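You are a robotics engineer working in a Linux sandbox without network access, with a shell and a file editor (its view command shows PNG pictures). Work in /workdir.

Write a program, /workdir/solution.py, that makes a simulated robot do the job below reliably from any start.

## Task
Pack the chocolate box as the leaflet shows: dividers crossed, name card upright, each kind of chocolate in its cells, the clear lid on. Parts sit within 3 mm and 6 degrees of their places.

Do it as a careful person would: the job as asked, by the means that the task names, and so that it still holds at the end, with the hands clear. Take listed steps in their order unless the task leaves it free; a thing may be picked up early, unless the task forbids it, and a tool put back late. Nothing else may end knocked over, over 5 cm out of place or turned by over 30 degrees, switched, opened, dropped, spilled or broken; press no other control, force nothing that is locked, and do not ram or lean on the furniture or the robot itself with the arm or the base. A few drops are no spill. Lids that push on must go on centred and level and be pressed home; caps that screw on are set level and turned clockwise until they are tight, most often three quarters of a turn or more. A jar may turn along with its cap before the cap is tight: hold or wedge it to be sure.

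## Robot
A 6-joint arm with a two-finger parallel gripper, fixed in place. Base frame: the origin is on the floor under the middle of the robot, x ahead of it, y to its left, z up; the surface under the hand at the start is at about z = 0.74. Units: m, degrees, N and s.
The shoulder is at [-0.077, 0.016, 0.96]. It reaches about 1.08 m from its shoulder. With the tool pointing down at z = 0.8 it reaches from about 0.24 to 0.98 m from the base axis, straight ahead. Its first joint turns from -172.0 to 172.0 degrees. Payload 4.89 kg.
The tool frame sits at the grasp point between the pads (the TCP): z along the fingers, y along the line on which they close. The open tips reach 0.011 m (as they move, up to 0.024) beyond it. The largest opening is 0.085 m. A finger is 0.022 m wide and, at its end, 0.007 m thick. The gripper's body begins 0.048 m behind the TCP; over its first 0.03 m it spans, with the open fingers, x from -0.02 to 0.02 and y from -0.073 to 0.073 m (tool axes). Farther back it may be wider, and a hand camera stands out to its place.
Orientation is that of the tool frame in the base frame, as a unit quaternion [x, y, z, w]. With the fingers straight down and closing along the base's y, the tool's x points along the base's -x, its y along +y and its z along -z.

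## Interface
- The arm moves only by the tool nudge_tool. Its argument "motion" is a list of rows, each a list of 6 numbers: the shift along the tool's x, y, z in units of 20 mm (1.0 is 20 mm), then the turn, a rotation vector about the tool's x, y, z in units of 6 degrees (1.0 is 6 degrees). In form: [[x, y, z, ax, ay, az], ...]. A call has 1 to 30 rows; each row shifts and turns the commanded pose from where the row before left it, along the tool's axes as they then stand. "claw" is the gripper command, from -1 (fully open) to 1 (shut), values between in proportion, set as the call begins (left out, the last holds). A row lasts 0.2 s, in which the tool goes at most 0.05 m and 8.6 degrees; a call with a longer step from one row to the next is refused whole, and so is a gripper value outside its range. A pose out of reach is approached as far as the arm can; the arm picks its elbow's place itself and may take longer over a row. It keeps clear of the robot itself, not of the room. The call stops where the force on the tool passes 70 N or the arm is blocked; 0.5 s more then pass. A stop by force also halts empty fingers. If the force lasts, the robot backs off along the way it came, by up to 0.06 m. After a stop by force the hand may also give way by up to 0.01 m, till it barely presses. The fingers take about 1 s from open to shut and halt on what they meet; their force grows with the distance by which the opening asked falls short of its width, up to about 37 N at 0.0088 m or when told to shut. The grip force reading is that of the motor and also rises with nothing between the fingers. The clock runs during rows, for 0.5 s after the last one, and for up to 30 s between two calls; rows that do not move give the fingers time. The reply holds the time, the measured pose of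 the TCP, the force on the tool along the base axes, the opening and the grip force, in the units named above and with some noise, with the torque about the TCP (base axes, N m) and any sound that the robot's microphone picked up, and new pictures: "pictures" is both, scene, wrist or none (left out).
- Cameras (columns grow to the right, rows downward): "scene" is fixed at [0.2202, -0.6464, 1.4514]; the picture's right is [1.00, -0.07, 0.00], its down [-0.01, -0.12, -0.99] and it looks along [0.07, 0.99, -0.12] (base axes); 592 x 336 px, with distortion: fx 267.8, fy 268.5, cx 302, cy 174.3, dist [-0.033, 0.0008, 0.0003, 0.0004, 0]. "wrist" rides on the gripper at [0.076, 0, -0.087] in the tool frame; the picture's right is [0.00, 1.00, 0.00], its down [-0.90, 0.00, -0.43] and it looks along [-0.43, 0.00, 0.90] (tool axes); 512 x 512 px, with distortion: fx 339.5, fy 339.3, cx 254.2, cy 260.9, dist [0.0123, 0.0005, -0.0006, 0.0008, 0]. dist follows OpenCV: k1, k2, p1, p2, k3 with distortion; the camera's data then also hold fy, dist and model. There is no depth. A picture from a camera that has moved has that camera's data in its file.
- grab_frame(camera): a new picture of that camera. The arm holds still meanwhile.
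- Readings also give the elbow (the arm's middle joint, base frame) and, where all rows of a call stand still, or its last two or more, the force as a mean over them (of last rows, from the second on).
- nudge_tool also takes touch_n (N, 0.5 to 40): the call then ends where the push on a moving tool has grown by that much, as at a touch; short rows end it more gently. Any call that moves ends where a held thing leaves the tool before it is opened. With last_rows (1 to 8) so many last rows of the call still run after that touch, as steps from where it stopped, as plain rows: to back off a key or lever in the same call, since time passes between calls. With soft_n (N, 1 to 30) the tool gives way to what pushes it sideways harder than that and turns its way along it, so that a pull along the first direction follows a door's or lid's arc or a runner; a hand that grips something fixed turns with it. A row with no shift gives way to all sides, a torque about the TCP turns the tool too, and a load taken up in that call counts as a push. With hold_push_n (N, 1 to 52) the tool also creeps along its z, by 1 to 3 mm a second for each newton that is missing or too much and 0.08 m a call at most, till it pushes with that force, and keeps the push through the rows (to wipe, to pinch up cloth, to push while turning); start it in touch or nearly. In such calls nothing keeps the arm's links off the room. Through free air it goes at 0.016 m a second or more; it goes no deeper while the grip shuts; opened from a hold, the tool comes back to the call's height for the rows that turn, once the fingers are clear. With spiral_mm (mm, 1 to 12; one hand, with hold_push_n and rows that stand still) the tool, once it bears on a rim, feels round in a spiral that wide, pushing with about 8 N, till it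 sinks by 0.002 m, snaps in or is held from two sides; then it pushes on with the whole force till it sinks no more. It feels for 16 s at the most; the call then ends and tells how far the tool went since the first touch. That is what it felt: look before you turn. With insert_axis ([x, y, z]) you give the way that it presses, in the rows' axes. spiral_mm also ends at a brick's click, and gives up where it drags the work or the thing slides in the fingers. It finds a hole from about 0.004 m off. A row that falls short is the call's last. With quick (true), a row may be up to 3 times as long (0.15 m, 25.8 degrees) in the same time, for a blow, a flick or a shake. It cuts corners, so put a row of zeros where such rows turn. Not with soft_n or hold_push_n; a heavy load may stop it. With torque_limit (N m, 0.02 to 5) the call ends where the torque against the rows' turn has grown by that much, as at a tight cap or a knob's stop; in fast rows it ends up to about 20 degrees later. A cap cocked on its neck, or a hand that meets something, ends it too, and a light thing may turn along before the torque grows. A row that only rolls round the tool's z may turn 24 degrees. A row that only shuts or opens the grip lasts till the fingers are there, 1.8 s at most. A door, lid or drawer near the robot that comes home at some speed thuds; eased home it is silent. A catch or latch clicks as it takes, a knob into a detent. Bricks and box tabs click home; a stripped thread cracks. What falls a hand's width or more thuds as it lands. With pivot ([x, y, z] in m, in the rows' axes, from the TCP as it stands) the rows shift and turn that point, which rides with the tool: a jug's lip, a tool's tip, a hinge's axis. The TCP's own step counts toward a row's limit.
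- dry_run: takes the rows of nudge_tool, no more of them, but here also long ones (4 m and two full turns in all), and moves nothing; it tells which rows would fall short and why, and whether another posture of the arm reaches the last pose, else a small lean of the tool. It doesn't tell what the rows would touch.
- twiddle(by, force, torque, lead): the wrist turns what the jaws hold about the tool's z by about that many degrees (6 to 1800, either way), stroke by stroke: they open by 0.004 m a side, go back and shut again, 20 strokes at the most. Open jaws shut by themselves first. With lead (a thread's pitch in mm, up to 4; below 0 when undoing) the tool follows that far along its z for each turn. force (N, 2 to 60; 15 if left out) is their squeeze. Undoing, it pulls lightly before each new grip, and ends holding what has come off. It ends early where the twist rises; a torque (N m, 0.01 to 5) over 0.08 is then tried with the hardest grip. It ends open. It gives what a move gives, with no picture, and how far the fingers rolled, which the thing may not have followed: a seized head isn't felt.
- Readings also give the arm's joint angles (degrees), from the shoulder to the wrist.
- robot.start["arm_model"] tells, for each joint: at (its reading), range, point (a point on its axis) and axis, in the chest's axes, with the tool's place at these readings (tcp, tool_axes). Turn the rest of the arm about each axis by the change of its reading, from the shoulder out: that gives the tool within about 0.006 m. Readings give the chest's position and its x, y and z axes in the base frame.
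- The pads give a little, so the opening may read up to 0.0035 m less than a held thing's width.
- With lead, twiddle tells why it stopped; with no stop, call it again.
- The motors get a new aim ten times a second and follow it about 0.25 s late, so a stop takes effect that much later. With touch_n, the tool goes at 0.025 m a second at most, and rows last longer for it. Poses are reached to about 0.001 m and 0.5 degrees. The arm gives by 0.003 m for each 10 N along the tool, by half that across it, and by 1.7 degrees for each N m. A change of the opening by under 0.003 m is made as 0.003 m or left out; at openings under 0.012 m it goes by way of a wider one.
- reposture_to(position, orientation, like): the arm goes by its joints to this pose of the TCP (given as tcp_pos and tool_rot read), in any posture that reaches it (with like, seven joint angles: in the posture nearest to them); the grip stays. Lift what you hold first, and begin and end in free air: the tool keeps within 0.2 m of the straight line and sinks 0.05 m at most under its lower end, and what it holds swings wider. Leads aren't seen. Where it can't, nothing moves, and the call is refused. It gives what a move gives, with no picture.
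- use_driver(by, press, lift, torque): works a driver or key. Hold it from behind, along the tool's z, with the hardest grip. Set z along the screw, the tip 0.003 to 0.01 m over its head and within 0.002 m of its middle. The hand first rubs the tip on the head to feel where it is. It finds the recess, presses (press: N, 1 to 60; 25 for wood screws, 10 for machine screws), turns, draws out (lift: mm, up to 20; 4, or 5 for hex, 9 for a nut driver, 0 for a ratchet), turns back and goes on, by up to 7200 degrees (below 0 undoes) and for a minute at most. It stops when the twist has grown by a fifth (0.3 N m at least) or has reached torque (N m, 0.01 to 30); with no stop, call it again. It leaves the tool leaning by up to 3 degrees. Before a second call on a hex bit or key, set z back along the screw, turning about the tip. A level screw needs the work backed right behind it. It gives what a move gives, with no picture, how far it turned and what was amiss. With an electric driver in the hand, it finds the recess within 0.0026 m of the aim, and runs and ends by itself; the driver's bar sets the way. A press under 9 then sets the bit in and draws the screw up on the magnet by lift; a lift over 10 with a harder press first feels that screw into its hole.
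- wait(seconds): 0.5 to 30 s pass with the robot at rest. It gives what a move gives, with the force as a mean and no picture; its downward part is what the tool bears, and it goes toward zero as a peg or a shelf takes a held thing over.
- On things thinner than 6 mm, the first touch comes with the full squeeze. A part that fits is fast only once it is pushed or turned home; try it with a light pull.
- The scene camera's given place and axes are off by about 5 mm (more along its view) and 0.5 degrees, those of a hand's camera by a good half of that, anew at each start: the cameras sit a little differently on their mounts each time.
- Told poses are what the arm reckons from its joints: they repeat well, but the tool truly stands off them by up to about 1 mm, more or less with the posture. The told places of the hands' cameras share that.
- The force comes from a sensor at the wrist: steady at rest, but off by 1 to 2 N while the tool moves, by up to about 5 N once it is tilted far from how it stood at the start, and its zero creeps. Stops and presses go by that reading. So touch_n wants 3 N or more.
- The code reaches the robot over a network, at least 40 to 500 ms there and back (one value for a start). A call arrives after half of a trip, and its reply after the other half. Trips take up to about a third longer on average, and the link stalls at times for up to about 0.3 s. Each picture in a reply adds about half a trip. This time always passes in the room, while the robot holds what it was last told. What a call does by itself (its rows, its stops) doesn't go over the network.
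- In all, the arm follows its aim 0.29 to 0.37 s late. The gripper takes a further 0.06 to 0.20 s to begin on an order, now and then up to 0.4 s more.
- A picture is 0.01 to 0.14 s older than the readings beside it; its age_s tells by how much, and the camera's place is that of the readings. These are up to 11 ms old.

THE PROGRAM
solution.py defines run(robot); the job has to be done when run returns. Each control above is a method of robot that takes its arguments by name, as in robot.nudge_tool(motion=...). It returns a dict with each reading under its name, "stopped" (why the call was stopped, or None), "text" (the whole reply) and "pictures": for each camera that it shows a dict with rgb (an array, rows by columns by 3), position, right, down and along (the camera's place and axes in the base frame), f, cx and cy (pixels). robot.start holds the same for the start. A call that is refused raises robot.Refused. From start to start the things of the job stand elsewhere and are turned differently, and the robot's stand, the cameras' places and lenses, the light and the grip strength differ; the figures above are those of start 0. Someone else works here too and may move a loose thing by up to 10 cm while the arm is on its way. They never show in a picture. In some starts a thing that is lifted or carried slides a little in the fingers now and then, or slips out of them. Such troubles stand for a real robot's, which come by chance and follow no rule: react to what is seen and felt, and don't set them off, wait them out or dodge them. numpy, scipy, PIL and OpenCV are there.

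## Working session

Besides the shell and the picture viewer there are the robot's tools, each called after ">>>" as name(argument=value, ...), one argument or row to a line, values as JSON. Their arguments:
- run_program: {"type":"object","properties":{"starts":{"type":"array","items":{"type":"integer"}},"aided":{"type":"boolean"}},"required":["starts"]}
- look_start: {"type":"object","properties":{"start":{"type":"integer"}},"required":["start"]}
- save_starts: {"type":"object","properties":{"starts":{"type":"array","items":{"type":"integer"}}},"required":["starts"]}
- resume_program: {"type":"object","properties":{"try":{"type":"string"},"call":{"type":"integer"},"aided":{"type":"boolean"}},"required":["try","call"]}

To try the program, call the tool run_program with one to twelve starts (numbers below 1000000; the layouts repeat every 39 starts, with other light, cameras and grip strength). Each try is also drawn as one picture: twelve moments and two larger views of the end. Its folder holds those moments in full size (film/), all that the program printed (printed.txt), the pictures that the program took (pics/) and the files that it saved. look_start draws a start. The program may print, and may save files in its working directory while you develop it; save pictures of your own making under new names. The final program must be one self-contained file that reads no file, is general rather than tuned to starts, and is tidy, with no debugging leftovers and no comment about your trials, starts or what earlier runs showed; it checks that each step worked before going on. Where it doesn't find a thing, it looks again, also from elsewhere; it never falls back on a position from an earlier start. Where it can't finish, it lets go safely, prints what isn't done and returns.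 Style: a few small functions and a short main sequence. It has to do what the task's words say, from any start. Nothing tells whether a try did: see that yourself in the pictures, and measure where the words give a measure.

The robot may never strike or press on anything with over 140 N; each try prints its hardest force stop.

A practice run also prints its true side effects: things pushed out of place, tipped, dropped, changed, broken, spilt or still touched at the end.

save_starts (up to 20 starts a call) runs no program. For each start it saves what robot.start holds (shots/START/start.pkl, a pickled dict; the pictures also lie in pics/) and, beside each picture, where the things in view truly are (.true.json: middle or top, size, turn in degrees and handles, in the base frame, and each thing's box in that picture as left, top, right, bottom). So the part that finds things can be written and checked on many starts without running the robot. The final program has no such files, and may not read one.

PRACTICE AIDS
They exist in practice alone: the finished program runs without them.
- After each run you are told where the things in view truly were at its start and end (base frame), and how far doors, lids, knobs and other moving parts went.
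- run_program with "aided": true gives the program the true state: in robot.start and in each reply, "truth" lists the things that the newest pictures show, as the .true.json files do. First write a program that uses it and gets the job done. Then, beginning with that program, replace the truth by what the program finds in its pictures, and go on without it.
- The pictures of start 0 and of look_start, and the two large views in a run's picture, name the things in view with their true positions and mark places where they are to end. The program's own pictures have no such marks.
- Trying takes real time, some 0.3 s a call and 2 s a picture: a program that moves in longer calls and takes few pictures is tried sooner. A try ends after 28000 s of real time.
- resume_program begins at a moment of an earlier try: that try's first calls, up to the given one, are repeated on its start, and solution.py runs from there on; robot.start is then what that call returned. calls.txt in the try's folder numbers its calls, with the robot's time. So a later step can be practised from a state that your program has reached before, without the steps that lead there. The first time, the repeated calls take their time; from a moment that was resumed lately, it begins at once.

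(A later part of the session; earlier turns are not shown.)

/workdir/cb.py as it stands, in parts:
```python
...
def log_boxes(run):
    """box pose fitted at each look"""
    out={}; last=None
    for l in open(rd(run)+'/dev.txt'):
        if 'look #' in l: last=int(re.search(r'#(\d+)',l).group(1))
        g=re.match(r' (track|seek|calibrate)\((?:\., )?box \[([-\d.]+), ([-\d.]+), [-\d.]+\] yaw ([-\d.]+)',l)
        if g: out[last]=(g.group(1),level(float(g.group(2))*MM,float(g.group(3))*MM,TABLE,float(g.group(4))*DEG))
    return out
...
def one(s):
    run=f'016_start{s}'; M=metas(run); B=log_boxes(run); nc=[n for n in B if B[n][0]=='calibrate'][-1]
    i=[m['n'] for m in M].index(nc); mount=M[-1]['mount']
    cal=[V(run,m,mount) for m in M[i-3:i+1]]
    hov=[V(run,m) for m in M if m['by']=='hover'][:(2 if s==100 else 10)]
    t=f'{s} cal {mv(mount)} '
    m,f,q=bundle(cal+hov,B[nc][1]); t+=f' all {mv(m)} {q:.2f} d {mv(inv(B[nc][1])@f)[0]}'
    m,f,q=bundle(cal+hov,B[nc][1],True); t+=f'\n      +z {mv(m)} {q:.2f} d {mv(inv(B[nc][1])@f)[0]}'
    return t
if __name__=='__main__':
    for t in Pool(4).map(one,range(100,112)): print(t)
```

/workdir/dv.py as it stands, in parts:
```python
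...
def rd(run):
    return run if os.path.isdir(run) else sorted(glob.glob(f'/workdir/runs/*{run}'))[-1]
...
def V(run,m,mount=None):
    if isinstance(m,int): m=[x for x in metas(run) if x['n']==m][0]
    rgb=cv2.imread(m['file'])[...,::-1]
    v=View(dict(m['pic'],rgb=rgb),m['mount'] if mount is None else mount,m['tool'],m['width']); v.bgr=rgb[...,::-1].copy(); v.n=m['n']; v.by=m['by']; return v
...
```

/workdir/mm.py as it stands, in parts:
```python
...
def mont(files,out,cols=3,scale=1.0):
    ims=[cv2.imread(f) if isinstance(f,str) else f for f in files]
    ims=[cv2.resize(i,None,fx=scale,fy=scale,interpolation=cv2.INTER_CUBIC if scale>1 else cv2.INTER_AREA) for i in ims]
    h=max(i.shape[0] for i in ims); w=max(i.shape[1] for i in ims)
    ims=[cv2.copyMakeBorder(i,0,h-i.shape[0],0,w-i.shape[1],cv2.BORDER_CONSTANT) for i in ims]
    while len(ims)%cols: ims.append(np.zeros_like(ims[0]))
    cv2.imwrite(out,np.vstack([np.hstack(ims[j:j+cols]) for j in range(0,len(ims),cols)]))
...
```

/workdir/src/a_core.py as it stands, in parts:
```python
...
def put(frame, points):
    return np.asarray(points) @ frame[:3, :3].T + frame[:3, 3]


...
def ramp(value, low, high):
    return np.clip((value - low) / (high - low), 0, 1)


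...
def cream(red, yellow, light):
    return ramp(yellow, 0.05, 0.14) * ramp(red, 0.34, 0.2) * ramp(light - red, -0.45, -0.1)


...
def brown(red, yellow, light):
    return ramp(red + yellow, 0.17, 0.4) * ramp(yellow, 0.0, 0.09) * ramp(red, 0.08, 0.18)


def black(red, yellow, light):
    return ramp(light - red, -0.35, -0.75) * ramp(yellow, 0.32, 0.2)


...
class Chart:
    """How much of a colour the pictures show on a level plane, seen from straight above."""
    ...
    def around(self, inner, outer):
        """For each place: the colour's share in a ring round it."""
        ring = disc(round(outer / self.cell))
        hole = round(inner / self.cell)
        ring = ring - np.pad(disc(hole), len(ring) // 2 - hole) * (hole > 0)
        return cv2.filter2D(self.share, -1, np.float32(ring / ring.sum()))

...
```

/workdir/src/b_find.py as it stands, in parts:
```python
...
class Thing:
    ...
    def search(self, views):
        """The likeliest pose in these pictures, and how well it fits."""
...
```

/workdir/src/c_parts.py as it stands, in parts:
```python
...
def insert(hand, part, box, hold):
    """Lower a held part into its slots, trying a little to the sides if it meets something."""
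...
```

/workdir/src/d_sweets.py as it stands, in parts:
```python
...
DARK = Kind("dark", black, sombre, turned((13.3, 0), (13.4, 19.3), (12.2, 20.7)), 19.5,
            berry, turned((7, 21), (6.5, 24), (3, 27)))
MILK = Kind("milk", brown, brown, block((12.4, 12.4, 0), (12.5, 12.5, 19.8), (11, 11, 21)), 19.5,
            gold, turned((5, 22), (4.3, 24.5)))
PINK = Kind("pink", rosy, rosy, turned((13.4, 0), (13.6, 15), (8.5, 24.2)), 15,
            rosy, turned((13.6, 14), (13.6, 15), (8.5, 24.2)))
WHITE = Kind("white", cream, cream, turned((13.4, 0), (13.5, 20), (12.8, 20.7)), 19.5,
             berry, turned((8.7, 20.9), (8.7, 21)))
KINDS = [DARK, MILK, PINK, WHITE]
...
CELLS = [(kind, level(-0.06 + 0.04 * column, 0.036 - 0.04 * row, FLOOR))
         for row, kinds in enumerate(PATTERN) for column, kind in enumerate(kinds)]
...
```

View /workdir/tmp/m.png

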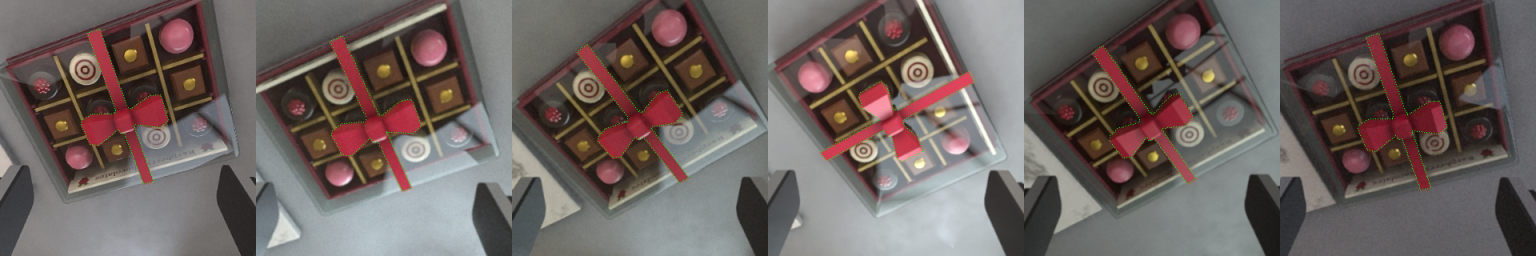

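```bash
cd /workdir && cat > t20.py <<'E'
from cb import *
def black2(red,yellow,light): return black(red,yellow,light)*ramp(red-yellow,.42,.25)*ramp(yellow,.2,.12)
def brown2(red,yellow,light): return brown(red,yellow,light)*ramp(yellow-1.3*red,.12,0)
def cream2(red,yellow,light): return cream(red,yellow,light)*ramp(yellow,.38,.26)
COL={DARK:black2,MILK:brown2,PINK:rosy,WHITE:cream2}
def one(s):
    run=f'016_start{s}'; B=log_boxes(run); out=[]; k=0; ims=[]
    for l in open(rd(run)+'/dev.txt'):
        if 'look #' in l: last=int(re.search(r'#(\d+)',l).group(1))
        if l.startswith('CELL'):
            k+=1
            if k%3: continue
            v=V(run,last); box=B[last][1]
            for kind in KINDS:
                ch=Chart([v],COL[kind],put(box,(0,0,.024)),.11,.001); sc=ch.around(0,.011)
                pl=put(inv(box),ch.corner+np.insert(np.argwhere(sc>-9)[:,::-1],2,0,axis=1)*ch.cell); sc=sc.ravel()
                ok=(np.abs(pl[:,:2]+(0,.003))<(.074,.055)).all(1); own=[]
                for kk,c in CELLS[:k]:
                    d=norm((pl-c[:3,3])[:,:2],axis=1); ok&=d>.02
                    if kk is kind: own.append(sc[d<.004].max())
                out.append((s,KINDS.index(kind),sc[ok].max(),min(own,default=np.nan)))
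            if k==6: ims=[np.hstack([v.bgr[80:400,96:416]]+[cv2.cvtColor(np.uint8(255*COL[kk](*v.tones)),cv2.COLOR_GRAY2BGR)[80:400,96:416] for kk in (DARK,MILK)])]
    return out,ims
if __name__=='__main__':
    O=Pool(2).map(one,range(101,112)); R=np.array(sum([o[0] for o in O],[]))
    for k in range(4): a=R[R[:,1]==k]; print(KINDS[k].name,'false',np.round(np.percentile(a[:,2],[50,90,100]),2),'true',np.round(np.nanpercentile(a[:,3],[0,10,50]),2))
    mont(sum([o[1] for o in O],[])[:8],'tmp/m.png',2,.75)
E
python t20.py
```

```text
dark chocolate false [0.32 0.41 0.44] true [0.21 0.31 0.44]
milk chocolate false [0.62 0.75 0.8 ] true [0.64 0.66 0.68]
pink chocolate false [0.17 0.21 0.24] true [0.88 0.91 0.99]
white chocolate false [0.19 0.28 0.36] true [0.56 0.59 0.66]
```

View /workdir/tmp/m.png

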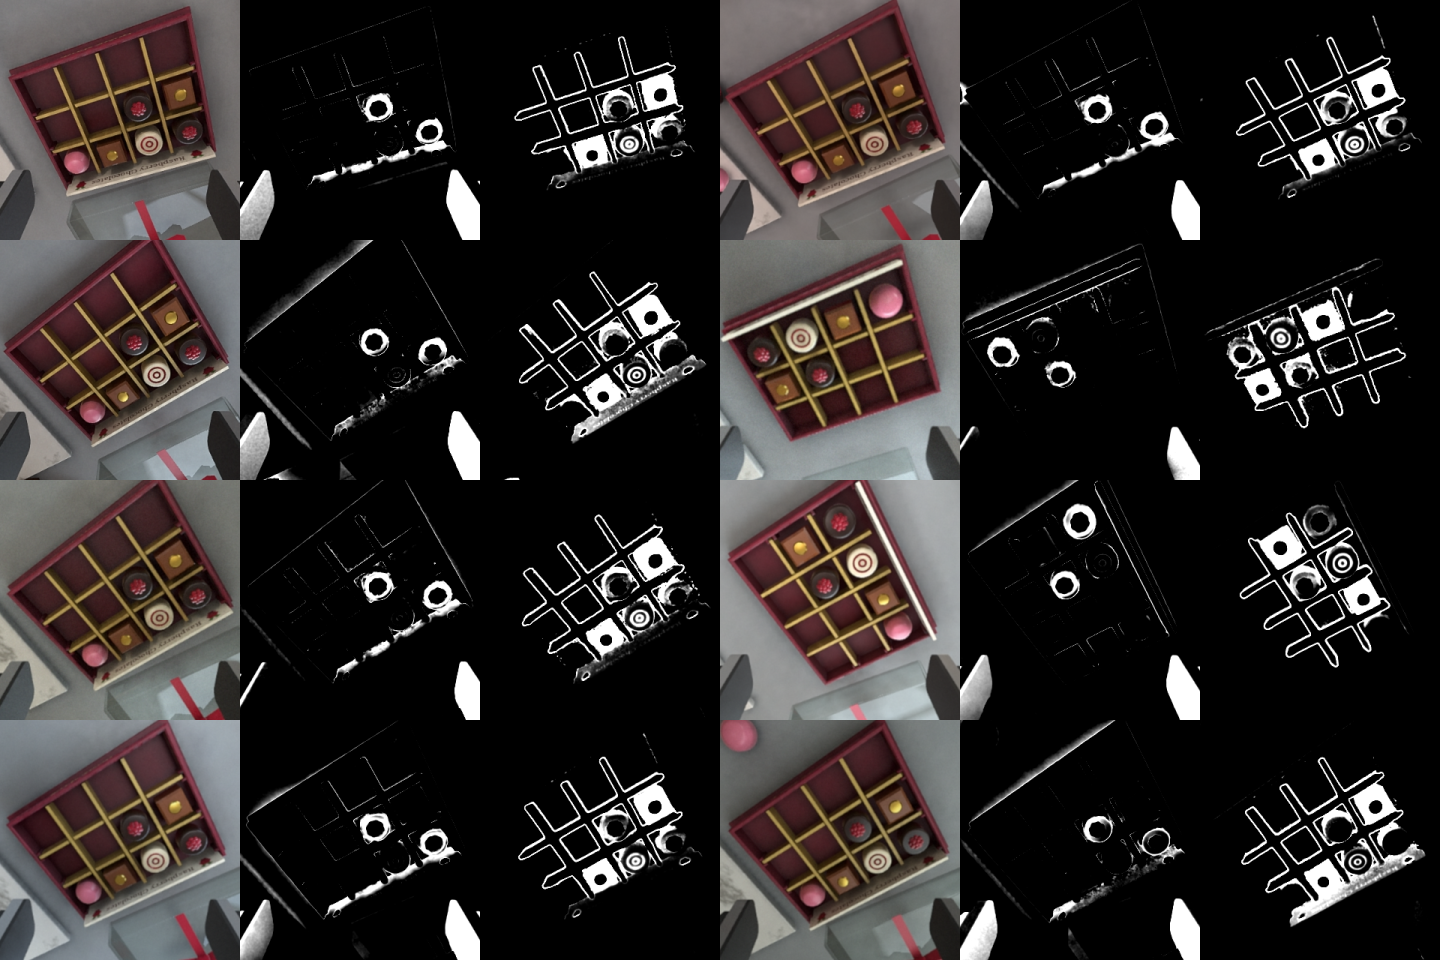

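```bash
cd /workdir && ls && wc -l src/*.py && cat src/a_core.py
```

```text
build.py
cal1.py
cb.py
ch.py
col.py
dv.py
ed.py
geo.py
ic.py
lg.sh
lib0.py
m1.py
mm.py
mont.py
pics
runs
shapefit.py
shots
solution.py
src
start0
sv.py
t1.py
t10.py
t11.py
t12.py
t13.py
t14.py
t15.py
t16.py
t17.py
t18.py
t19.py
t2.py
t20.py
t3.py
t4.py
t5.py
t6.py
t7.py
t8.py
t9.py
tmp
vis.py
  532 src/a_core.py
  126 src/b_find.py
  121 src/c_parts.py
  109 src/d_sweets.py
   94 src/e_scene.py
  124 src/f_pack.py
   52 src/g_lid.py
   42 src/y_main.py
   46 src/zdev.py
 1246 total
"""Pack the chocolate box in the leaflet's order: dividers, name card, chocolates, lid.

Lengths are in metres and angles in radians; poses are 4 x 4 matrices in the base frame.
The box's frame has x along its length and y toward the name card.
"""
import cv2
import numpy as np
from numpy.linalg import inv, norm
from scipy.optimize import least_squares
from scipy.spatial import cKDTree
from scipy.spatial.transform import Rotation

MM, DEG = 0.001, np.pi / 180
TABLE = 0.74
STILL = [0.0] * 6
AXIS = np.array([0.06, 0.0, 0.96])
ARM, SIDESTEP, LINK, WRIST = 0.817, 0.134, 0.1, 0.242
MOST_STRETCH, MOST_ROLL = 0.985, 160 * DEG
CARRY = TABLE + 0.115


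class Trouble(Exception):
    """A step did not work."""


class Slip(Trouble):
    """What the fingers held has left them."""


# ---------------------------------------------------------------- geometry

def pose(place=(0, 0, 0), turn=(0, 0, 0)):
    matrix = np.eye(4)
    matrix[:3, :3] = cv2.Rodrigues(np.array(turn, float))[0]
    matrix[:3, 3] = place
    return matrix


def level(x, y, z, yaw=0.0):
    return pose((x, y, z), (0, 0, yaw))


def tool_pose(place, heading, lean=0.0):
    """Fingers down, the camera looking toward `heading`; a positive lean tips it back, and lifts it."""
    return pose(place, (0, 0, heading)) @ pose(turn=(0, np.pi + lean, 0))


def put(frame, points):
    return np.asarray(points) @ frame[:3, :3].T + frame[:3, 3]


def raised(frame, height):
    return pose((0, 0, height)) @ frame


def wrap(angle, period=2 * np.pi):
    return (angle + period / 2) % period - period / 2


def yaw_of(frame):
    return np.arctan2(frame[1, 0], frame[0, 0])


def heading_of(tool):
    return np.arctan2(-tool[0, 1], tool[1, 1])


def tilt_of(frame):
    return np.arccos(np.clip(frame[2, 2], -1, 1))


def rotation_between(first, second):
    return Rotation.from_matrix(first[:3, :3].T @ second[:3, :3]).as_rotvec()


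def block(*levels):
    """Corners of a convex solid from its (half length, half width, height) levels in mm."""
    return np.array([(i * a, j * b, z) for a, b, z in levels for i in (-1, 1) for j in (-1, 1)]) * MM


def turned(*levels):
    """Corners of a round solid from its (radius, height) levels in mm."""
    angles = np.arange(20) * np.pi / 10
    return np.array([(r * np.cos(t), r * np.sin(t), z) for r, z in levels for t in angles]) * MM


# ---------------------------------------------------------------- colours

def ramp(value, low, high):
    return np.clip((value - low) / (high - low), 0, 1)


def tones(colour):
    """Redness, yellowness and lightness, all zero on the grey table."""
    red, green, blue = np.moveaxis(np.log(np.maximum(colour, 0) + 0.04), -1, 0)
    return red - green, green - blue, red


def crimson(red, yellow, light):
    return ramp(red - yellow, 0.2, 0.9)


def maroon(red, yellow, light):
    return np.maximum(crimson(red, yellow, light), 0.8 * ramp(red, 0.12, 0.3) * ramp(light, 0, -0.4))


def berry(red, yellow, light):
    return ramp(red - yellow, 0.2, 0.45)


def gold(red, yellow, light):
    return ramp(yellow - 1.3 * red, 0.02, 0.2) * ramp(yellow, 0.15, 0.3)


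def warm(red, yellow, light):
    return ramp(yellow, 0.1, 0.28)


def ivory(red, yellow, light):
    return np.clip(light + 2.5 * np.minimum(yellow, 0.2) - 4 * np.maximum(red - 0.08, 0), -0.8, 1)


def cream(red, yellow, light):
    return ramp(yellow, 0.05, 0.14) * ramp(red, 0.34, 0.2) * ramp(light - red, -0.45, -0.1)


def pale(red, yellow, light):
    return ramp(light - red, -0.8, -0.25) * ramp(yellow, 0.36, 0.22) * ramp(red, 0.4, 0.25)


def plain(red, yellow, light):
    return ramp(np.hypot(red, yellow), 0.22, 0.13) * ramp(light, -1.1, -0.8)


def bare(red, yellow, light):
    return ramp(np.hypot(red, yellow), 0.18, 0.1) * ramp(np.abs(light + 0.1), 0.4, 0.2)


def rosy(red, yellow, light):
    return ramp(red - yellow, 0.15, 0.4) * ramp(light - red, -0.9, -0.5)


def brown(red, yellow, light):
    return ramp(red + yellow, 0.17, 0.4) * ramp(yellow, 0.0, 0.09) * ramp(red, 0.08, 0.18)


def black(red, yellow, light):
    return ramp(light - red, -0.35, -0.75) * ramp(yellow, 0.32, 0.2)


def sombre(red, yellow, light):
    return np.minimum(red, 0.3) + np.clip(np.minimum(red, 0.3) - light, -0.1, 2) - 1.5 * ramp(red, 0.35, 0.8)


# ---------------------------------------------------------------- the hand

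def finger_reach(width):
    return 0.0104 + np.sqrt(0.0572 ** 2 - (width / 2 - 0.0049) ** 2) - 0.043


def hand_shape(width):
    """Convex pieces of the gripper in the tool frame."""
    inner, tip = width / 2 / MM, finger_reach(width) / MM
    finger = [(11, inner, inner + 7, tip), (11, inner, inner + 13, tip - 28), (11, inner, inner + 25, tip - 36)]
    links = [(14, inner, inner + 26, tip - 36), (20, 20, max(inner + 32, 64), -52), (20, 20, max(inner + 32, 64), -78)]
    pieces = [np.array([(i * x, side * y, z) for x, *span, z in piece for y in span for i in (-1, 1)]) * MM
              for piece in (finger, links) for side in (-1, 1)]
    return pieces + [block((20, 38, -55), (38, 45, -80), (38, 45, -150))]


def hand_points(width):
    """Points on the gripper, its camera and the wrist."""
    camera = put(pose((0.076, 0, -0.095)), block((14, 25, -14), (14, 25, 14)))
    points = [piece * (part, 1, 1) for piece in hand_shape(width) for part in (1, 0.5, 0)]
    return np.vstack(points + [camera, block((60, 60, -200), (60, 60, -290))])


def holding(height, turn, lean, width=0.02):
    """A thing's pose in the tool's frame when the fingertips are this high up its axis."""
    return inv(tool_pose((0, 0, height), turn, lean) @ pose((0, 0, -finger_reach(width))))


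class Hand:
    """Moves the tool, and keeps track of the commanded pose on which the rows build."""

    def __init__(self, robot):
        self.robot = robot
        self.state = robot.start
        self.aim = self.pose
        self.heading = self.joint_heading()
        self.mount = np.eye(4)
        self.held, self.origin = 0.0, None

    @property
    def pose(self):
        return pose(self.state["tcp_pos"], Rotation.from_quat(self.state["tool_rot"]).as_rotvec())

    @property
    def width(self):
        return self.state["width"]

    def joint_heading(self):
        joints = self.state["joint angles"]
        rough = (joints[0] - joints[-1]) * DEG
        return rough + wrap(heading_of(self.aim) - rough)

    def path(self, goals, step):
        """Poses from the commanded one through the goals, a row apart, within the last joint's range."""
        poses, heading = [self.aim], self.heading
        for goal in goals:
            start, middle = poses[-1], arm_bearing(goal)
            swing = middle + wrap(heading_of(goal) - middle) - heading
            tip = rotation_between(start, level(0, 0, 0, -swing) @ goal)
            shift = goal[:3, 3] - start[:3, 3]
            count = int(max(norm(shift) / step, (abs(swing) + norm(tip)) / (8 * DEG))) + 1
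            for part in np.arange(1, count + 1) / count:
                poses.append(level(0, 0, 0, swing * part) @ start @ pose(turn=tip * part))
                poses[-1][:3, 3] = start[:3, 3] + shift * part
            heading += swing
        return poses

    def move(self, *goals, step=0.035, **options):
        """Go through the goals; returns why the tool stopped early, or None."""
        poses = self.path(goals, step)
        for first in range(0, len(poses) - 1, 30):
            part = poses[first:first + 31]
            rows = [[*map(float, (inv(a) @ b)[:3, 3] / 0.02), *map(float, rotation_between(a, b) / (6 * DEG))]
                    for a, b in zip(part, part[1:])]
            self.state = self.robot.nudge_tool(motion=rows, **options)
            self.follow(part)
            self.check_hold()
            if self.state["stopped"]:
                return self.state["stopped"]
        return None

    def travel(self, goal):
        """Up, across and down."""
        height = max(CARRY, self.aim[2, 3], goal[2, 3])
        over = [within_reach(raised(end, height - end[2, 3])) for end in (self.aim, goal)]
        near = norm(goal[:2, 3] - self.aim[:2, 3]) < 0.02 and norm(rotation_between(self.aim, goal)) < 10 * DEG
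        stopped = self.move(*([] if near else over), goal)
        if stopped:
            raise Trouble(stopped)

    def follow(self, poses):
        """Bring the record of the commanded pose into line with a call's outcome."""
        now, self.aim = self.pose, poses[-1].copy()
        if self.state["stopped"]:
            steps = [a + (b - a) * part for a, b in zip(poses, poses[1:]) for part in np.linspace(0, 1, 60)]
            near = min(steps, key=lambda p: norm(p[:3, 3] - now[:3, 3]) + 0.05 * norm(p[:3, :3] - now[:3, :3]))
            self.aim = pose(near[:3, 3], Rotation.from_matrix(near[:3, :3]).as_rotvec())
        miss, twist = now[:3, 3] - self.aim[:3, 3], rotation_between(self.aim, now)
        if norm(self.state["contact_force"]) < 4 or self.state["stopped"]:
            self.aim = self.aim @ pose(turn=twist * (1 if norm(twist) > 1.2 * DEG else 0.04))
            self.aim[:3, 3] += miss * (1 if norm(miss) > 2.5 * MM else 0.15)
        self.heading = self.joint_heading()

    def grip(self, width):
        self.held = 0.0
        if width < 0.085 or self.width < 0.083:
            self.robot.nudge_tool(motion=[STILL] * 3, claw=float(np.clip(1 - width / 0.0425, -1, 1)))
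            self.state = self.robot.nudge_tool(motion=[STILL] * 2)

    def take(self, name, least, most):
        """Shut the fingers on a thing whose width lies between these."""
        self.grip(0)
        if not least < self.width < most:
            self.grip(self.width + 0.008)
            raise Trouble(f"the {name} is not between the fingers")
        self.held, self.origin = self.width, self.aim

    def check_hold(self):
        if self.held and (self.width < self.held / 2 or "left the tool" in (self.state["stopped"] or "")):
            self.held = 0.0
            raise Slip("it slipped out of the fingers")

    def let_go(self, opening=0.009):
        self.grip(self.width + opening)
        self.rise(0.035)

    def rise(self, height):
        self.move(within_reach(raised(self.aim, height)), step=0.009)

    def lower(self, goal, force=4, step=0.003):
        """Go down to a pose or to a touch; returns how high above the pose the tool is."""
        self.move(goal, step=step, touch_n=force)
        return self.pose[2, 3] - goal[2, 3]

    def press(self, force):
        self.state = self.robot.nudge_tool(motion=[STILL] * 8, hold_push_n=force)
        self.aim = self.pose

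    def look_at(self, place, distance, heading=None, slant=20 * DEG):
        """A picture with a place this far below the camera and `slant` ahead of it, leaning if it is far."""
        heading = bearing(place) if heading is None else heading
        back = pose((distance * np.tan(slant) - 0.076, 0, 0.087 - distance))
        options = [tool_pose(place, heading, lean * DEG) @ back for lean in (0, -8, -16, -24)]
        self.travel(within_reach(next(filter(reachable, options), min(options, key=stretch))))
        return self.look()

    def look(self):
        self.state = self.robot.nudge_tool(motion=[STILL] * 2, pictures="wrist")
        self.check_hold()
        return View(self.state["pictures"]["wrist"], self.mount, self.pose, self.width)


def bearing(place):
    """The direction of a place from the first joint's axis."""
    return np.arctan2(place[1] - AXIS[1], place[0] - AXIS[0])


def arm_bearing(tool):
    """The first joint's angle at this pose of the tool."""
    wrist = put(tool, (0, 0, -WRIST))
    return bearing(wrist) - np.arcsin(min(SIDESTEP / norm((wrist - AXIS)[:2]), 1))


def wrist_axes(tool):
    """The directions of the fourth and the fifth joint's axes at this pose."""
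    across = level(0, 0, 0, arm_bearing(tool))[:3, 1]
    link = np.cross(tool[:3, 2], across)
    return across, link / norm(link)


def stretch(tool):
    """How much of the arm's length this pose takes."""
    across, link = wrist_axes(tool)
    return norm(put(tool, (0, 0, -WRIST)) - LINK * link - SIDESTEP * across - AXIS) / ARM


def roll_of(tool):
    """How far the last joint is from its middle at this pose."""
    return np.arccos(np.clip(-tool[:3, 0] @ wrist_axes(tool)[1], -1, 1))


def reachable(tool):
    clear_of_base = norm((put(tool, (0, 0, -WRIST)) - AXIS)[:2]) > 0.24
    return clear_of_base and stretch(tool) < MOST_STRETCH and roll_of(tool) < MOST_ROLL


def within_reach(tool):
    """The pose, drawn toward the robot as far as needed."""
    while stretch(tool) > MOST_STRETCH:
        tool = pose(level(0, 0, 0, bearing(tool[:3, 3]))[:3, 0] * -0.005) @ tool
    return tool


# ---------------------------------------------------------------- pictures

class View:
    """A white-balanced picture with its camera, and with the gripper masked out."""

    def __init__(self, picture, mount=np.eye(4), tool=None, width=0.085):
        rgb = picture["rgb"].astype(np.float32)
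        bright = rgb.max(2)
        grey = (bright > 60) & (bright < 240) & (bright - rgb.min(2) < 0.22 * bright)
        self.colour = rgb / (np.median(rgb[grey], 0) if grey.mean() > 0.01 else 128)
        self.tones = tones(cv2.GaussianBlur(self.colour, (0, 0), 0.7))
        self.lens = np.array([[picture["f"], 0, picture["cx"]], [0, picture["fy"], picture["cy"]], [0, 0, 1]])
        self.dist = np.array(picture["dist"], float)
        axes = np.array([picture["right"], picture["down"], picture["along"]]).T
        self.told = pose(picture["position"], Rotation.from_matrix(axes).as_rotvec())
        self.mount, self.tool, self.width = mount, tool, width
        self.hidden = np.zeros(bright.shape, bool)
        if tool is not None:
            self.hidden = self.covered(hand_shape(width), tool, 6)

    @property
    def camera(self):
        return self.told @ self.mount

    def pixels(self, points):
        local = put(inv(self.camera), points)
        depth = np.maximum(local[..., 2], 0.01)
        x, y = local[..., 0] / depth, local[..., 1] / depth
        k1, k2, p1, p2 = self.dist[:4]
        r = np.minimum(x * x + y * y, 3)
        gain = 1 + k1 * r + k2 * r * r
        bent = [x * gain + 2 * p1 * x * y + p2 * (r + 2 * x * x), y * gain + 2 * p2 * x * y + p1 * (r + 2 * y * y)]
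        return np.stack(bent, -1) * self.lens[[0, 1], [0, 1]] + self.lens[:2, 2]

    def rays(self, pixels):
        flat = cv2.undistortPoints(np.array(pixels, float).reshape(-1, 1, 2), self.lens, self.dist)[:, 0]
        return np.c_[flat, np.ones(len(flat))] @ self.camera[:3, :3].T

    def on_plane(self, pixels, height):
        eye, rays = self.camera[:3, 3], self.rays(pixels)
        return eye + rays * ((height - eye[2]) / np.minimum(rays[:, 2:], -0.01))

    def sample(self, pixels):
        at = np.float32(pixels)
        return cv2.remap(self.colour, at[..., 0], at[..., 1], cv2.INTER_CUBIC, borderMode=cv2.BORDER_REPLICATE)

    def covered(self, shape, frame, margin=0):
        mask = np.zeros(self.colour.shape[:2], np.uint8)
        for piece in shape:
            cv2.fillConvexPoly(mask, cv2.convexHull(np.int32(self.pixels(put(frame, piece)).round())), 1)
        return cv2.dilate(mask, disc(margin)) > 0

    def shows(self, pixels, border=5):
        rows, columns = self.hidden.shape
        inside = np.clip(pixels, border, [columns - 1 - border, rows - 1 - border])
        return (inside == pixels).all(-1) & ~self.hidden[np.int32(inside[..., 1]), np.int32(inside[..., 0])]


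class Chart:
    """How much of a colour the pictures show on a level plane, seen from straight above."""

    def __init__(self, views, colour, middle, span, cell=0.003):
        self.cell, self.corner = cell, np.array(middle) - (span, span, 0)
        steps = np.arange(0, 2 * span, cell)
        points = self.corner + np.stack(np.meshgrid(steps, steps, [0]), -1)[:, :, 0]
        total, count = 0, 0
        for view in views:
            pixels = np.float32(view.pixels(points))
            rays = points - view.camera[:3, 3]
            weight = view.shows(pixels) * (rays[..., 2] / norm(rays, axis=2)) ** 10
            total = total + weight * cv2.remap(colour(*view.tones), pixels[..., 0], pixels[..., 1], cv2.INTER_LINEAR)
            count = count + weight
        self.share = np.float32(np.where(count > 0, total / np.maximum(count, 1e-12), 0.3))

    def around(self, inner, outer):
        """For each place: the colour's share in a ring round it."""
        ring = disc(round(outer / self.cell))
        hole = round(inner / self.cell)
        ring = ring - np.pad(disc(hole), len(ring) // 2 - hole) * (hole > 0)
        return cv2.filter2D(self.share, -1, np.float32(ring / ring.sum()))

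    def contrast(self, shape, yaw, margin):
        """For each place: the colour's share in the shape's footprint, less that in a margin round it."""
        half = int((max(norm(piece[:, :2], axis=1).max() for piece in shape) + margin) / self.cell) + 2
        inside = np.zeros((2 * half + 1,) * 2, np.uint8)
        for piece in shape:
            corners = (put(level(0, 0, 0, yaw), piece)[:, :2] / self.cell + half) * 16
            cv2.fillConvexPoly(inside, cv2.convexHull(np.int32(corners)), 1, shift=4)
        around = cv2.dilate(inside, disc(round(margin / self.cell))) - inside
        return cv2.filter2D(self.share, -1, np.float32(inside / inside.sum() - around / around.sum()))

    def place(self, row, column):
        return self.corner + (column * self.cell, row * self.cell, 0)

    def best(self, shape, yaws):
        """The level pose in which the shape stands out most, and by how much."""
        peaks = [(*cv2.minMaxLoc(self.contrast(shape, yaw, 0.012))[1::2], yaw) for yaw in yaws]
        score, (column, row), yaw = max(peaks)
        return level(*self.place(row, column)[:2], TABLE, yaw), score


def disc(radius):
    return cv2.getStructuringElement(cv2.MORPH_ELLIPSE, (2 * radius + 1,) * 2)


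def silhouette(view, shape, frame, spacing=3, screens=()):
    """Points of a shape on its outline where no screen hides it, and the outward normals there in the picture."""
    hulls = []
    for piece in [*shape, *screens]:
        pixels = view.pixels(put(frame, piece))
        order = cv2.convexHull(np.float32(pixels), returnPoints=False)[:, 0]
        along = np.roll(pixels[order], -1, 0) - pixels[order]
        length = norm(along, axis=1) + 1e-9
        hulls.append((piece[order], pixels[order], along[:, ::-1] * (1, -1) / length[:, None], length))
    found = []
    for number, (corners, _, normals, length) in enumerate(hulls[:len(shape)]):
        ends = np.cumsum(np.minimum(length, 900))
        stations = np.arange(spacing / 2, ends[-1], spacing)
        side = np.searchsorted(ends, stations)
        back = (ends[side] - stations) / np.minimum(length, 900)[side]
        points = corners[side] * back[:, None] + np.roll(corners, -1, 0)[side] * (1 - back[:, None])
        pixels = view.pixels(put(frame, points))
        keep = view.shows(pixels)
        for _, others, outward, _ in hulls[:number] + hulls[number + 1:]:
            keep &= (((pixels + 0.4 * normals[side])[:, None] - others) * outward).sum(2).max(1) > 0
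        found.append(np.c_[points, normals[side]][keep])
    found = np.vstack(found)
    return found[:, :3], found[:, 3:]


def edges_near(view, pixels, normals, colour, reach):
    """Where the colour ends along each normal, to a fraction of a pixel, and whether it does."""
    steps = np.arange(-reach - 3, reach + 3.1, 0.5)
    profile = view.sample(pixels[:, None] + steps[:, None] * normals[:, None])
    score = colour(*tones(profile))
    drop = (score[:, :-6] + score[:, 1:-5] - score[:, 5:-1] - score[:, 6:])[:, 3:-3] / 2
    best = (drop - 0.1 * np.abs(steps[6:-6]) / reach).argmax(1) + 6
    window = profile[np.arange(len(pixels))[:, None], best[:, None] + np.arange(-5, 6)]
    inner, outer = window[:, :2].mean(1, keepdims=True), window[:, -2:].mean(1, keepdims=True)
    share = ((window - outer) * (inner - outer)).sum(2) / (((inner - outer) ** 2).sum(2) + 1e-6)
    found = pixels + normals * (steps[best] + (np.clip(share, -0.1, 1.1).sum(1) - 5.5) / 2)[:, None]
    return found, (drop.max(1) > 0.2) & view.shows(found)


def fit(views, shape, colour, place, spread, reaches=(12, 6, 3, 3), screens=()):
    """Fit a shape's outline to the pictures.

    place(numbers, view) gives the shape's pose; the numbers start at zero and may stray by about
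    `spread`. Returns the numbers and the share of the outline that lies on an edge.
    """
    numbers, spread = np.zeros(len(spread)), np.array(spread)
    for reach in reaches:
        marks, expected, scale = [], 0, max(0.5, reach / 5)
        for view in views:
            frame = place(numbers * spread, view)
            points, normals = silhouette(view, shape, frame, screens=screens)
            expected += len(points)
            if len(points):
                found, good = edges_near(view, view.pixels(put(frame, points)), normals, colour, reach)
                marks.append((view, points[good], normals[good], found[good]))

        def misses(trial):
            return np.concatenate([((view.pixels(put(place(trial * spread, view), points)) - found) * normals).sum(1)
                                   for view, points, normals, found in marks])

        def costs(trial):
            miss = misses(trial) / scale
            return np.r_[scale * np.sign(miss) * np.sqrt(np.log1p(miss ** 2)), 0.5 * trial]

        if expected < 12:
            return numbers * spread, 0.0
        numbers = least_squares(costs, numbers, max_nfev=12).x
    slack = 3.0 if np.allclose(views[0].mount, np.eye(4)) else 1.3
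    return numbers * spread, (np.abs(misses(numbers)) < slack).sum() / expected


def best_of(fits):
    return max(fits, key=lambda each: each[1])


def fit_level(views, shape, colour, guess, stray=0.01, **options):
    """The pose of a thing that stands on a level surface, and how well it fits, allowing for an error in height."""
    spread = (stray, stray, 0.0003, 10 * stray)
    (x, y, _, yaw), match = fit(views, shape, colour, lambda n, _: guess @ level(*n), spread, **options)
    return guess @ level(x, y, 0, yaw), match
```

```bash
cd /workdir && cat src/b_find.py src/c_parts.py
```

```text
# ---------------------------------------------------------------- box, rack and lid

BOX = [block((88.5, 72.5, 0), (88.5, 72.5, 5.3)), block((83.7, 67.7, 0), (83.7, 67.7, 22.7))]
RACK = [block((45, 97, 0), (45, 97, 14))]
LOOP = np.array([(x, side * y, z) for x, y, *heights in ((5, 4.7, 37, 46.6), (26, 11, 37, 54), (34, 10, 40, 49))
                 for side in (-1, 1) for z in heights]) * MM
LID = [block((5, 72.3, 36.9), (5, 72.3, 37.2)), block((6, 7.5, 37), (6, 7.5, 51.5)), LOOP, LOOP * (-1, 1, 1)]


class Thing:
    """A large thing on the table, known by its colour and outline."""

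    def __init__(self, name, shape, colour, edge, height):
        self.name, self.shape, self.colour, self.edge, self.height = name, shape, colour, edge, height
        self.pose, self.moved, self.screens = None, 0.0, []

    def fit(self, views, guess, stray=0.01, reaches=(20, 10, 5, 3)):
        return fit_level(views, self.shape, self.edge, guess, stray, reaches=reaches, screens=self.screens)

    def track(self, view):
        """Correct the pose a little from a close picture; tells whether the thing is still there."""
        frame, match = self.fit([view], self.pose, 0.0007, (6, 3, 3))
        if match > 0.6:
            self.pose = frame
        return match > 0.6

    def search(self, views):
        """The likeliest pose in these pictures, and how well it fits."""
        middle = np.mean([view.on_plane(view.lens[:2, 2], TABLE + self.height)[0] for view in views], 0)
        span = 0.6 if len(views) > 1 else min(1.25 * norm(middle - views[0].camera[:3, 3]), 0.6)
        turns = np.arange(-180, 180, 5) * DEG if self.pose is None else yaw_of(self.pose) + np.arange(-90, 90, 5) * DEG
        guess, score = Chart(views, self.colour, middle, span).best(self.shape, turns)
        guesses = [guess] + [guess @ level(0, 0, 0, np.pi / 2)] * (self.pose is None)
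        frame, match = best_of(self.fit(views, each) for each in guesses)
        return frame, min(match, 1.6 * score)

    def update(self, views, least=0.55):
        """Follow the thing to where these pictures show it; tells whether they do."""
        found = [(None, 0) if self.pose is None else self.fit(views, self.pose, 0.003, (12, 6, 3, 3))]
        if found[0][1] < 0.8:
            found.append(self.search(views))
        frame, match = best_of(found)
        if match >= least:
            self.moved = np.inf if self.pose is None else norm((frame - self.pose)[:3, 3])
            self.pose = frame
        return match >= least


def look_about(hand):
    """Pictures all round from where the hand is."""
    place = np.r_[hand.aim[:2, 3], TABLE + 0.38]
    for turn in (0, 55, 105, -55, -105):
        hand.travel(within_reach(tool_pose(place, bearing(place) + turn * DEG, -22 * DEG)))
        yield hand.look()


def close_view(hand, thing):
    view = hand.look_at(thing.pose[:3, 3], 0.25)
    if not thing.update([view]):
        raise Trouble(f"the {thing.name} is not where it seemed to be")
    return view


def seek(hand, thing):
    """Look where a thing was last seen, then from higher up, then all round; returns a picture of it."""
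    for height in (0.25, 0.42) if thing.pose is not None else ():
        view = hand.look_at(thing.pose[:3, 3], height)
        if thing.update([view]):
            return view if height < 0.3 and thing.moved < 0.02 else close_view(hand, thing)
    sightings = []
    for view in look_about(hand):
        frame, match = thing.search([view])
        if norm(frame[:2, 3]) < 1.1:
            sightings.append((match, frame[:3, 3]))
            if match > 0.7:
                break
    for _, place in sorted(sightings, key=lambda each: -each[0])[:3]:
        if thing.update([hand.look_at(place, 0.42)]):
            return close_view(hand, thing)
    raise Trouble(f"the {thing.name} is not to be seen")


def survey(hand, middle, shift=0.0):
    """Pictures of the table round a place."""
    views = []
    for turn, radius in ((26, 0.56), (0, 0.56), (-28, 0.56), (-26, 0.8), (-4, 0.8), (20, 0.8)):
        way = bearing(middle) + turn * DEG + shift
        hand.travel(tool_pose(put(level(*AXIS[:2], TABLE, way), (radius, 0, 0.36)), way))
        views.append(hand.look())
    return views


def front_score(views, box):
    """How much more gold lettering the front wall shows than the back wall."""
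    x, z = np.meshgrid(np.linspace(-0.03, 0.03, 60), np.linspace(0.009, 0.019, 8))
    scores = []
    for side in (-1, 1):
        view = max(views, key=lambda each: side * put(inv(box), each.camera[:3, 3])[1])
        red, yellow, _ = tones(view.sample(view.pixels(put(box, np.stack([x, x * 0 + side * 0.0677, z], -1)))))
        scores.append(np.percentile(yellow - red, 85))
    return scores[0] - scores[1]


def calibrate(hand, box):
    """Look at the box from four sides, to learn how the camera sits and which wall is the front."""
    seek(hand, box)
    views = []
    for quarter, height, slant, aside in ((0, 0.19, 20, 0.03), (1, 0.24, 34, -0.05), (2, 0.3, 8, 0.08), (3, 0.22, 34, 0)):
        heading = yaw_of(box.pose) + quarter * np.pi / 2
        middle = bearing(box.pose[:3, 3]) - 11 * DEG
        heading = middle + np.clip(wrap(heading - middle), -150 * DEG, 150 * DEG)
        place = put(level(*box.pose[:3, 3], heading), (0, aside, 0))
        views.append(hand.look_at(place, height, heading, slant * DEG))

    def place(numbers, view):
        view.mount = pose(numbers[3:6], numbers[6:])
        return box.pose @ level(numbers[0], numbers[1], 0, numbers[2])

    spread = [0.01, 0.01, 0.1] + [0.003] * 3 + [0.35 * DEG] * 3
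    numbers, _ = fit(views, box.shape, box.edge, place, spread, (20, 10, 5, 3, 3), box.screens)
    frame = [place(numbers, view) for view in views][0]
    matches = [fit([view], box.shape, box.edge, lambda *_: frame, [1], (3,), box.screens)[1] for view in views]
    front = front_score(views, frame)
    if min(matches) < 0.6 or abs(front) < 0.05:
        raise Trouble("the pictures of the box disagree")
    hand.mount, box.pose = views[0].mount, frame @ level(0, 0, 0, 0 if front > 0 else np.pi)
# ---------------------------------------------------------------- dividers and card

FLOOR = 0.005
CARD_SCREEN = block((81, 3, 10), (81, 5, 34))


class Part:
    """A divider or the card: its frame is at the middle of its lower edge, with x along it."""

    def __init__(self, name, length, height, slot, place):
        self.name, self.length, self.height = name, length * MM, height * MM
        self.is_card = name == "name card"
        self.colour = ivory if self.is_card else gold
        self.shape = [block((length / 2 - 3, 1.5, 0), (length / 2, 1.5, 4), (length / 2, 1.5, height))]
        self.slot = level(0, slot * MM, 0.008)
        self.place = level(place[0] * MM, place[1] * MM, FLOOR, place[2] * DEG)


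def make_parts():
    return [Part("long divider", 159, 16, -80, (0, 16, 0)), Part("long divider", 159, 16, -48, (0, -24, 0)),
            Part("short divider", 118, 16, -16, (0, -4, 90)), Part("short divider", 118, 16, 16, (-40, -4, 90)),
            Part("short divider", 118, 16, 48, (40, -4, 90)), Part("name card", 158, 32, 80, (0, 62.3, 0))]


def ways_home(part, box, hold):
    """The tool's poses that put a held part in its place, the easiest first."""
    turns = [0] if part.is_card else [0, np.pi]
    return sorted((box @ part.place @ level(0, 0, 0, turn) @ inv(hold) for turn in turns), key=roll_of)


def choose_hold(part, frame, box):
    """How to hold a part so that both its slot in the rack and its place are within reach."""
    options = []
    for lean in np.array([0, -8, 8, -16, 16, -24, 24]) * DEG:
        for turn in (0, np.pi):
            hold = holding(part.height - 0.008 + 0.008 * abs(np.sin(lean)), turn, lean)
            ends = [raised(frame @ inv(hold), 0.04), ways_home(part, box, hold)[0]]
            if all(map(reachable, ends)):
                options.append((20 * abs(lean) + max(map(roll_of, ends)), hold))
    if not options:
        raise Trouble(f"the {part.name} is out of reach")
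    return min(options, key=lambda each: each[0])[1]


def fit_hold(view, part, hold):
    """How a part sits between the fingers, and how well that fits the picture."""
    spread = (0.006, 0.0005, 0.004, 0.4 * DEG)
    (x, y, _, yaw), match = fit([view], part.shape, part.colour, lambda n, _: view.tool @ hold @ level(*n), spread, (24, 4, 3))
    return hold @ level(x, y, 0, yaw), match


def fit_slot(view, part, frame):
    """Where a part stands in the rack, in whose slots it may lean."""
    def leaning(angle):
        turn = pose((0, 0, 0.008), (angle, 0, 0)) @ pose((0, 0, -0.008))
        return fit_level([view], [put(turn, part.shape[0])], part.colour, frame)

    return best_of(leaning(angle * DEG) for angle in (0, -4, 4, -8, 8))


def take_part(hand, part, scene):
    """Draw a part out of the rack; returns its pose in the tool's frame."""
    hand.grip(0.085)
    seek(hand, scene.rack)
    frame = scene.rack.pose @ part.slot
    hold = choose_hold(part, frame, scene.box.pose)
    hand.grip(0.018)
    for height in (0.04, 0.022):
        hand.travel(raised(frame @ inv(hold), height))
        frame, match = fit_slot(hand.look(), part, frame)
        if match < 0.5:
            raise Trouble(f"the {part.name} is not in its slot")
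    if hand.lower(frame @ inv(hold), 6, 0.004) > 0.003:
        raise Trouble(f"the fingers met something at the {part.name}")
    hand.take(part.name, 0.001, 0.006)
    hold[[0, 2], 3] = (inv(hand.pose) @ frame)[[0, 2], 3]
    hand.rise(0.03)
    return hold


def hover(hand, box, goal):
    """Go to a pose given in the box's frame, following the box if it has moved; returns a picture from there."""
    for _ in range(3):
        hand.travel(within_reach(box.pose @ goal))
        view = hand.look()
        if box.track(view):
            return view
        seek(hand, box)
    raise Trouble("the box is hard to see")


def insert(hand, part, box, hold):
    """Lower a held part into its slots, trying a little to the sides if it meets something."""
    hover(hand, box, raised(inv(box.pose) @ ways_home(part, box.pose, hold)[0], 0.05))
    for along, across in ((0, 0), (0, 0), (0, 0.8), (0, -0.8), (1, 0), (-1, 0), (0, 1.6), (0, -1.6)):
        view = hover(hand, box, raised(inv(box.pose) @ ways_home(part, box.pose, hold)[0], 0.026))
        hold, match = fit_hold(view, part, hold)
        if match < 0.4:
            raise Trouble(f"the {part.name} has turned in the fingers")
        home = ways_home(part, box.pose, hold @ level(along * MM, across * MM, 0))[0]
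        hand.move(raised(home, 0.02), step=0.004)
        if hand.lower(raised(home, -0.003), 6, 0.0015) < 0.005:
            return hand.let_go()
        hand.move(raised(home, 0.026), step=0.006)
    raise Trouble(f"the {part.name} does not go into its slots")


def in_place(view, part, box):
    """Whether a picture shows the part's upper edge where it belongs."""
    edge = np.linspace(-0.45, 0.45, 60)[:, None] * (part.length, 0, 0) + (0, 0, part.height)
    pixels = view.pixels(put(box.pose @ part.place, edge))
    shown = tones(view.sample(pixels[None])[0][view.shows(pixels)])
    return np.mean((plain(*shown) + cream(*shown) if part.is_card else gold(*shown)) > 0.4) > 0.7


def fit_part(hand, scene, part):
    insert(hand, part, scene.box, take_part(hand, part, scene))
    scene.note_fitted(part)
    hand.grip(0.085)
    if not in_place(seek(hand, scene.box), part, scene.box):
        raise Trouble(f"the {part.name} is not in its place")
```

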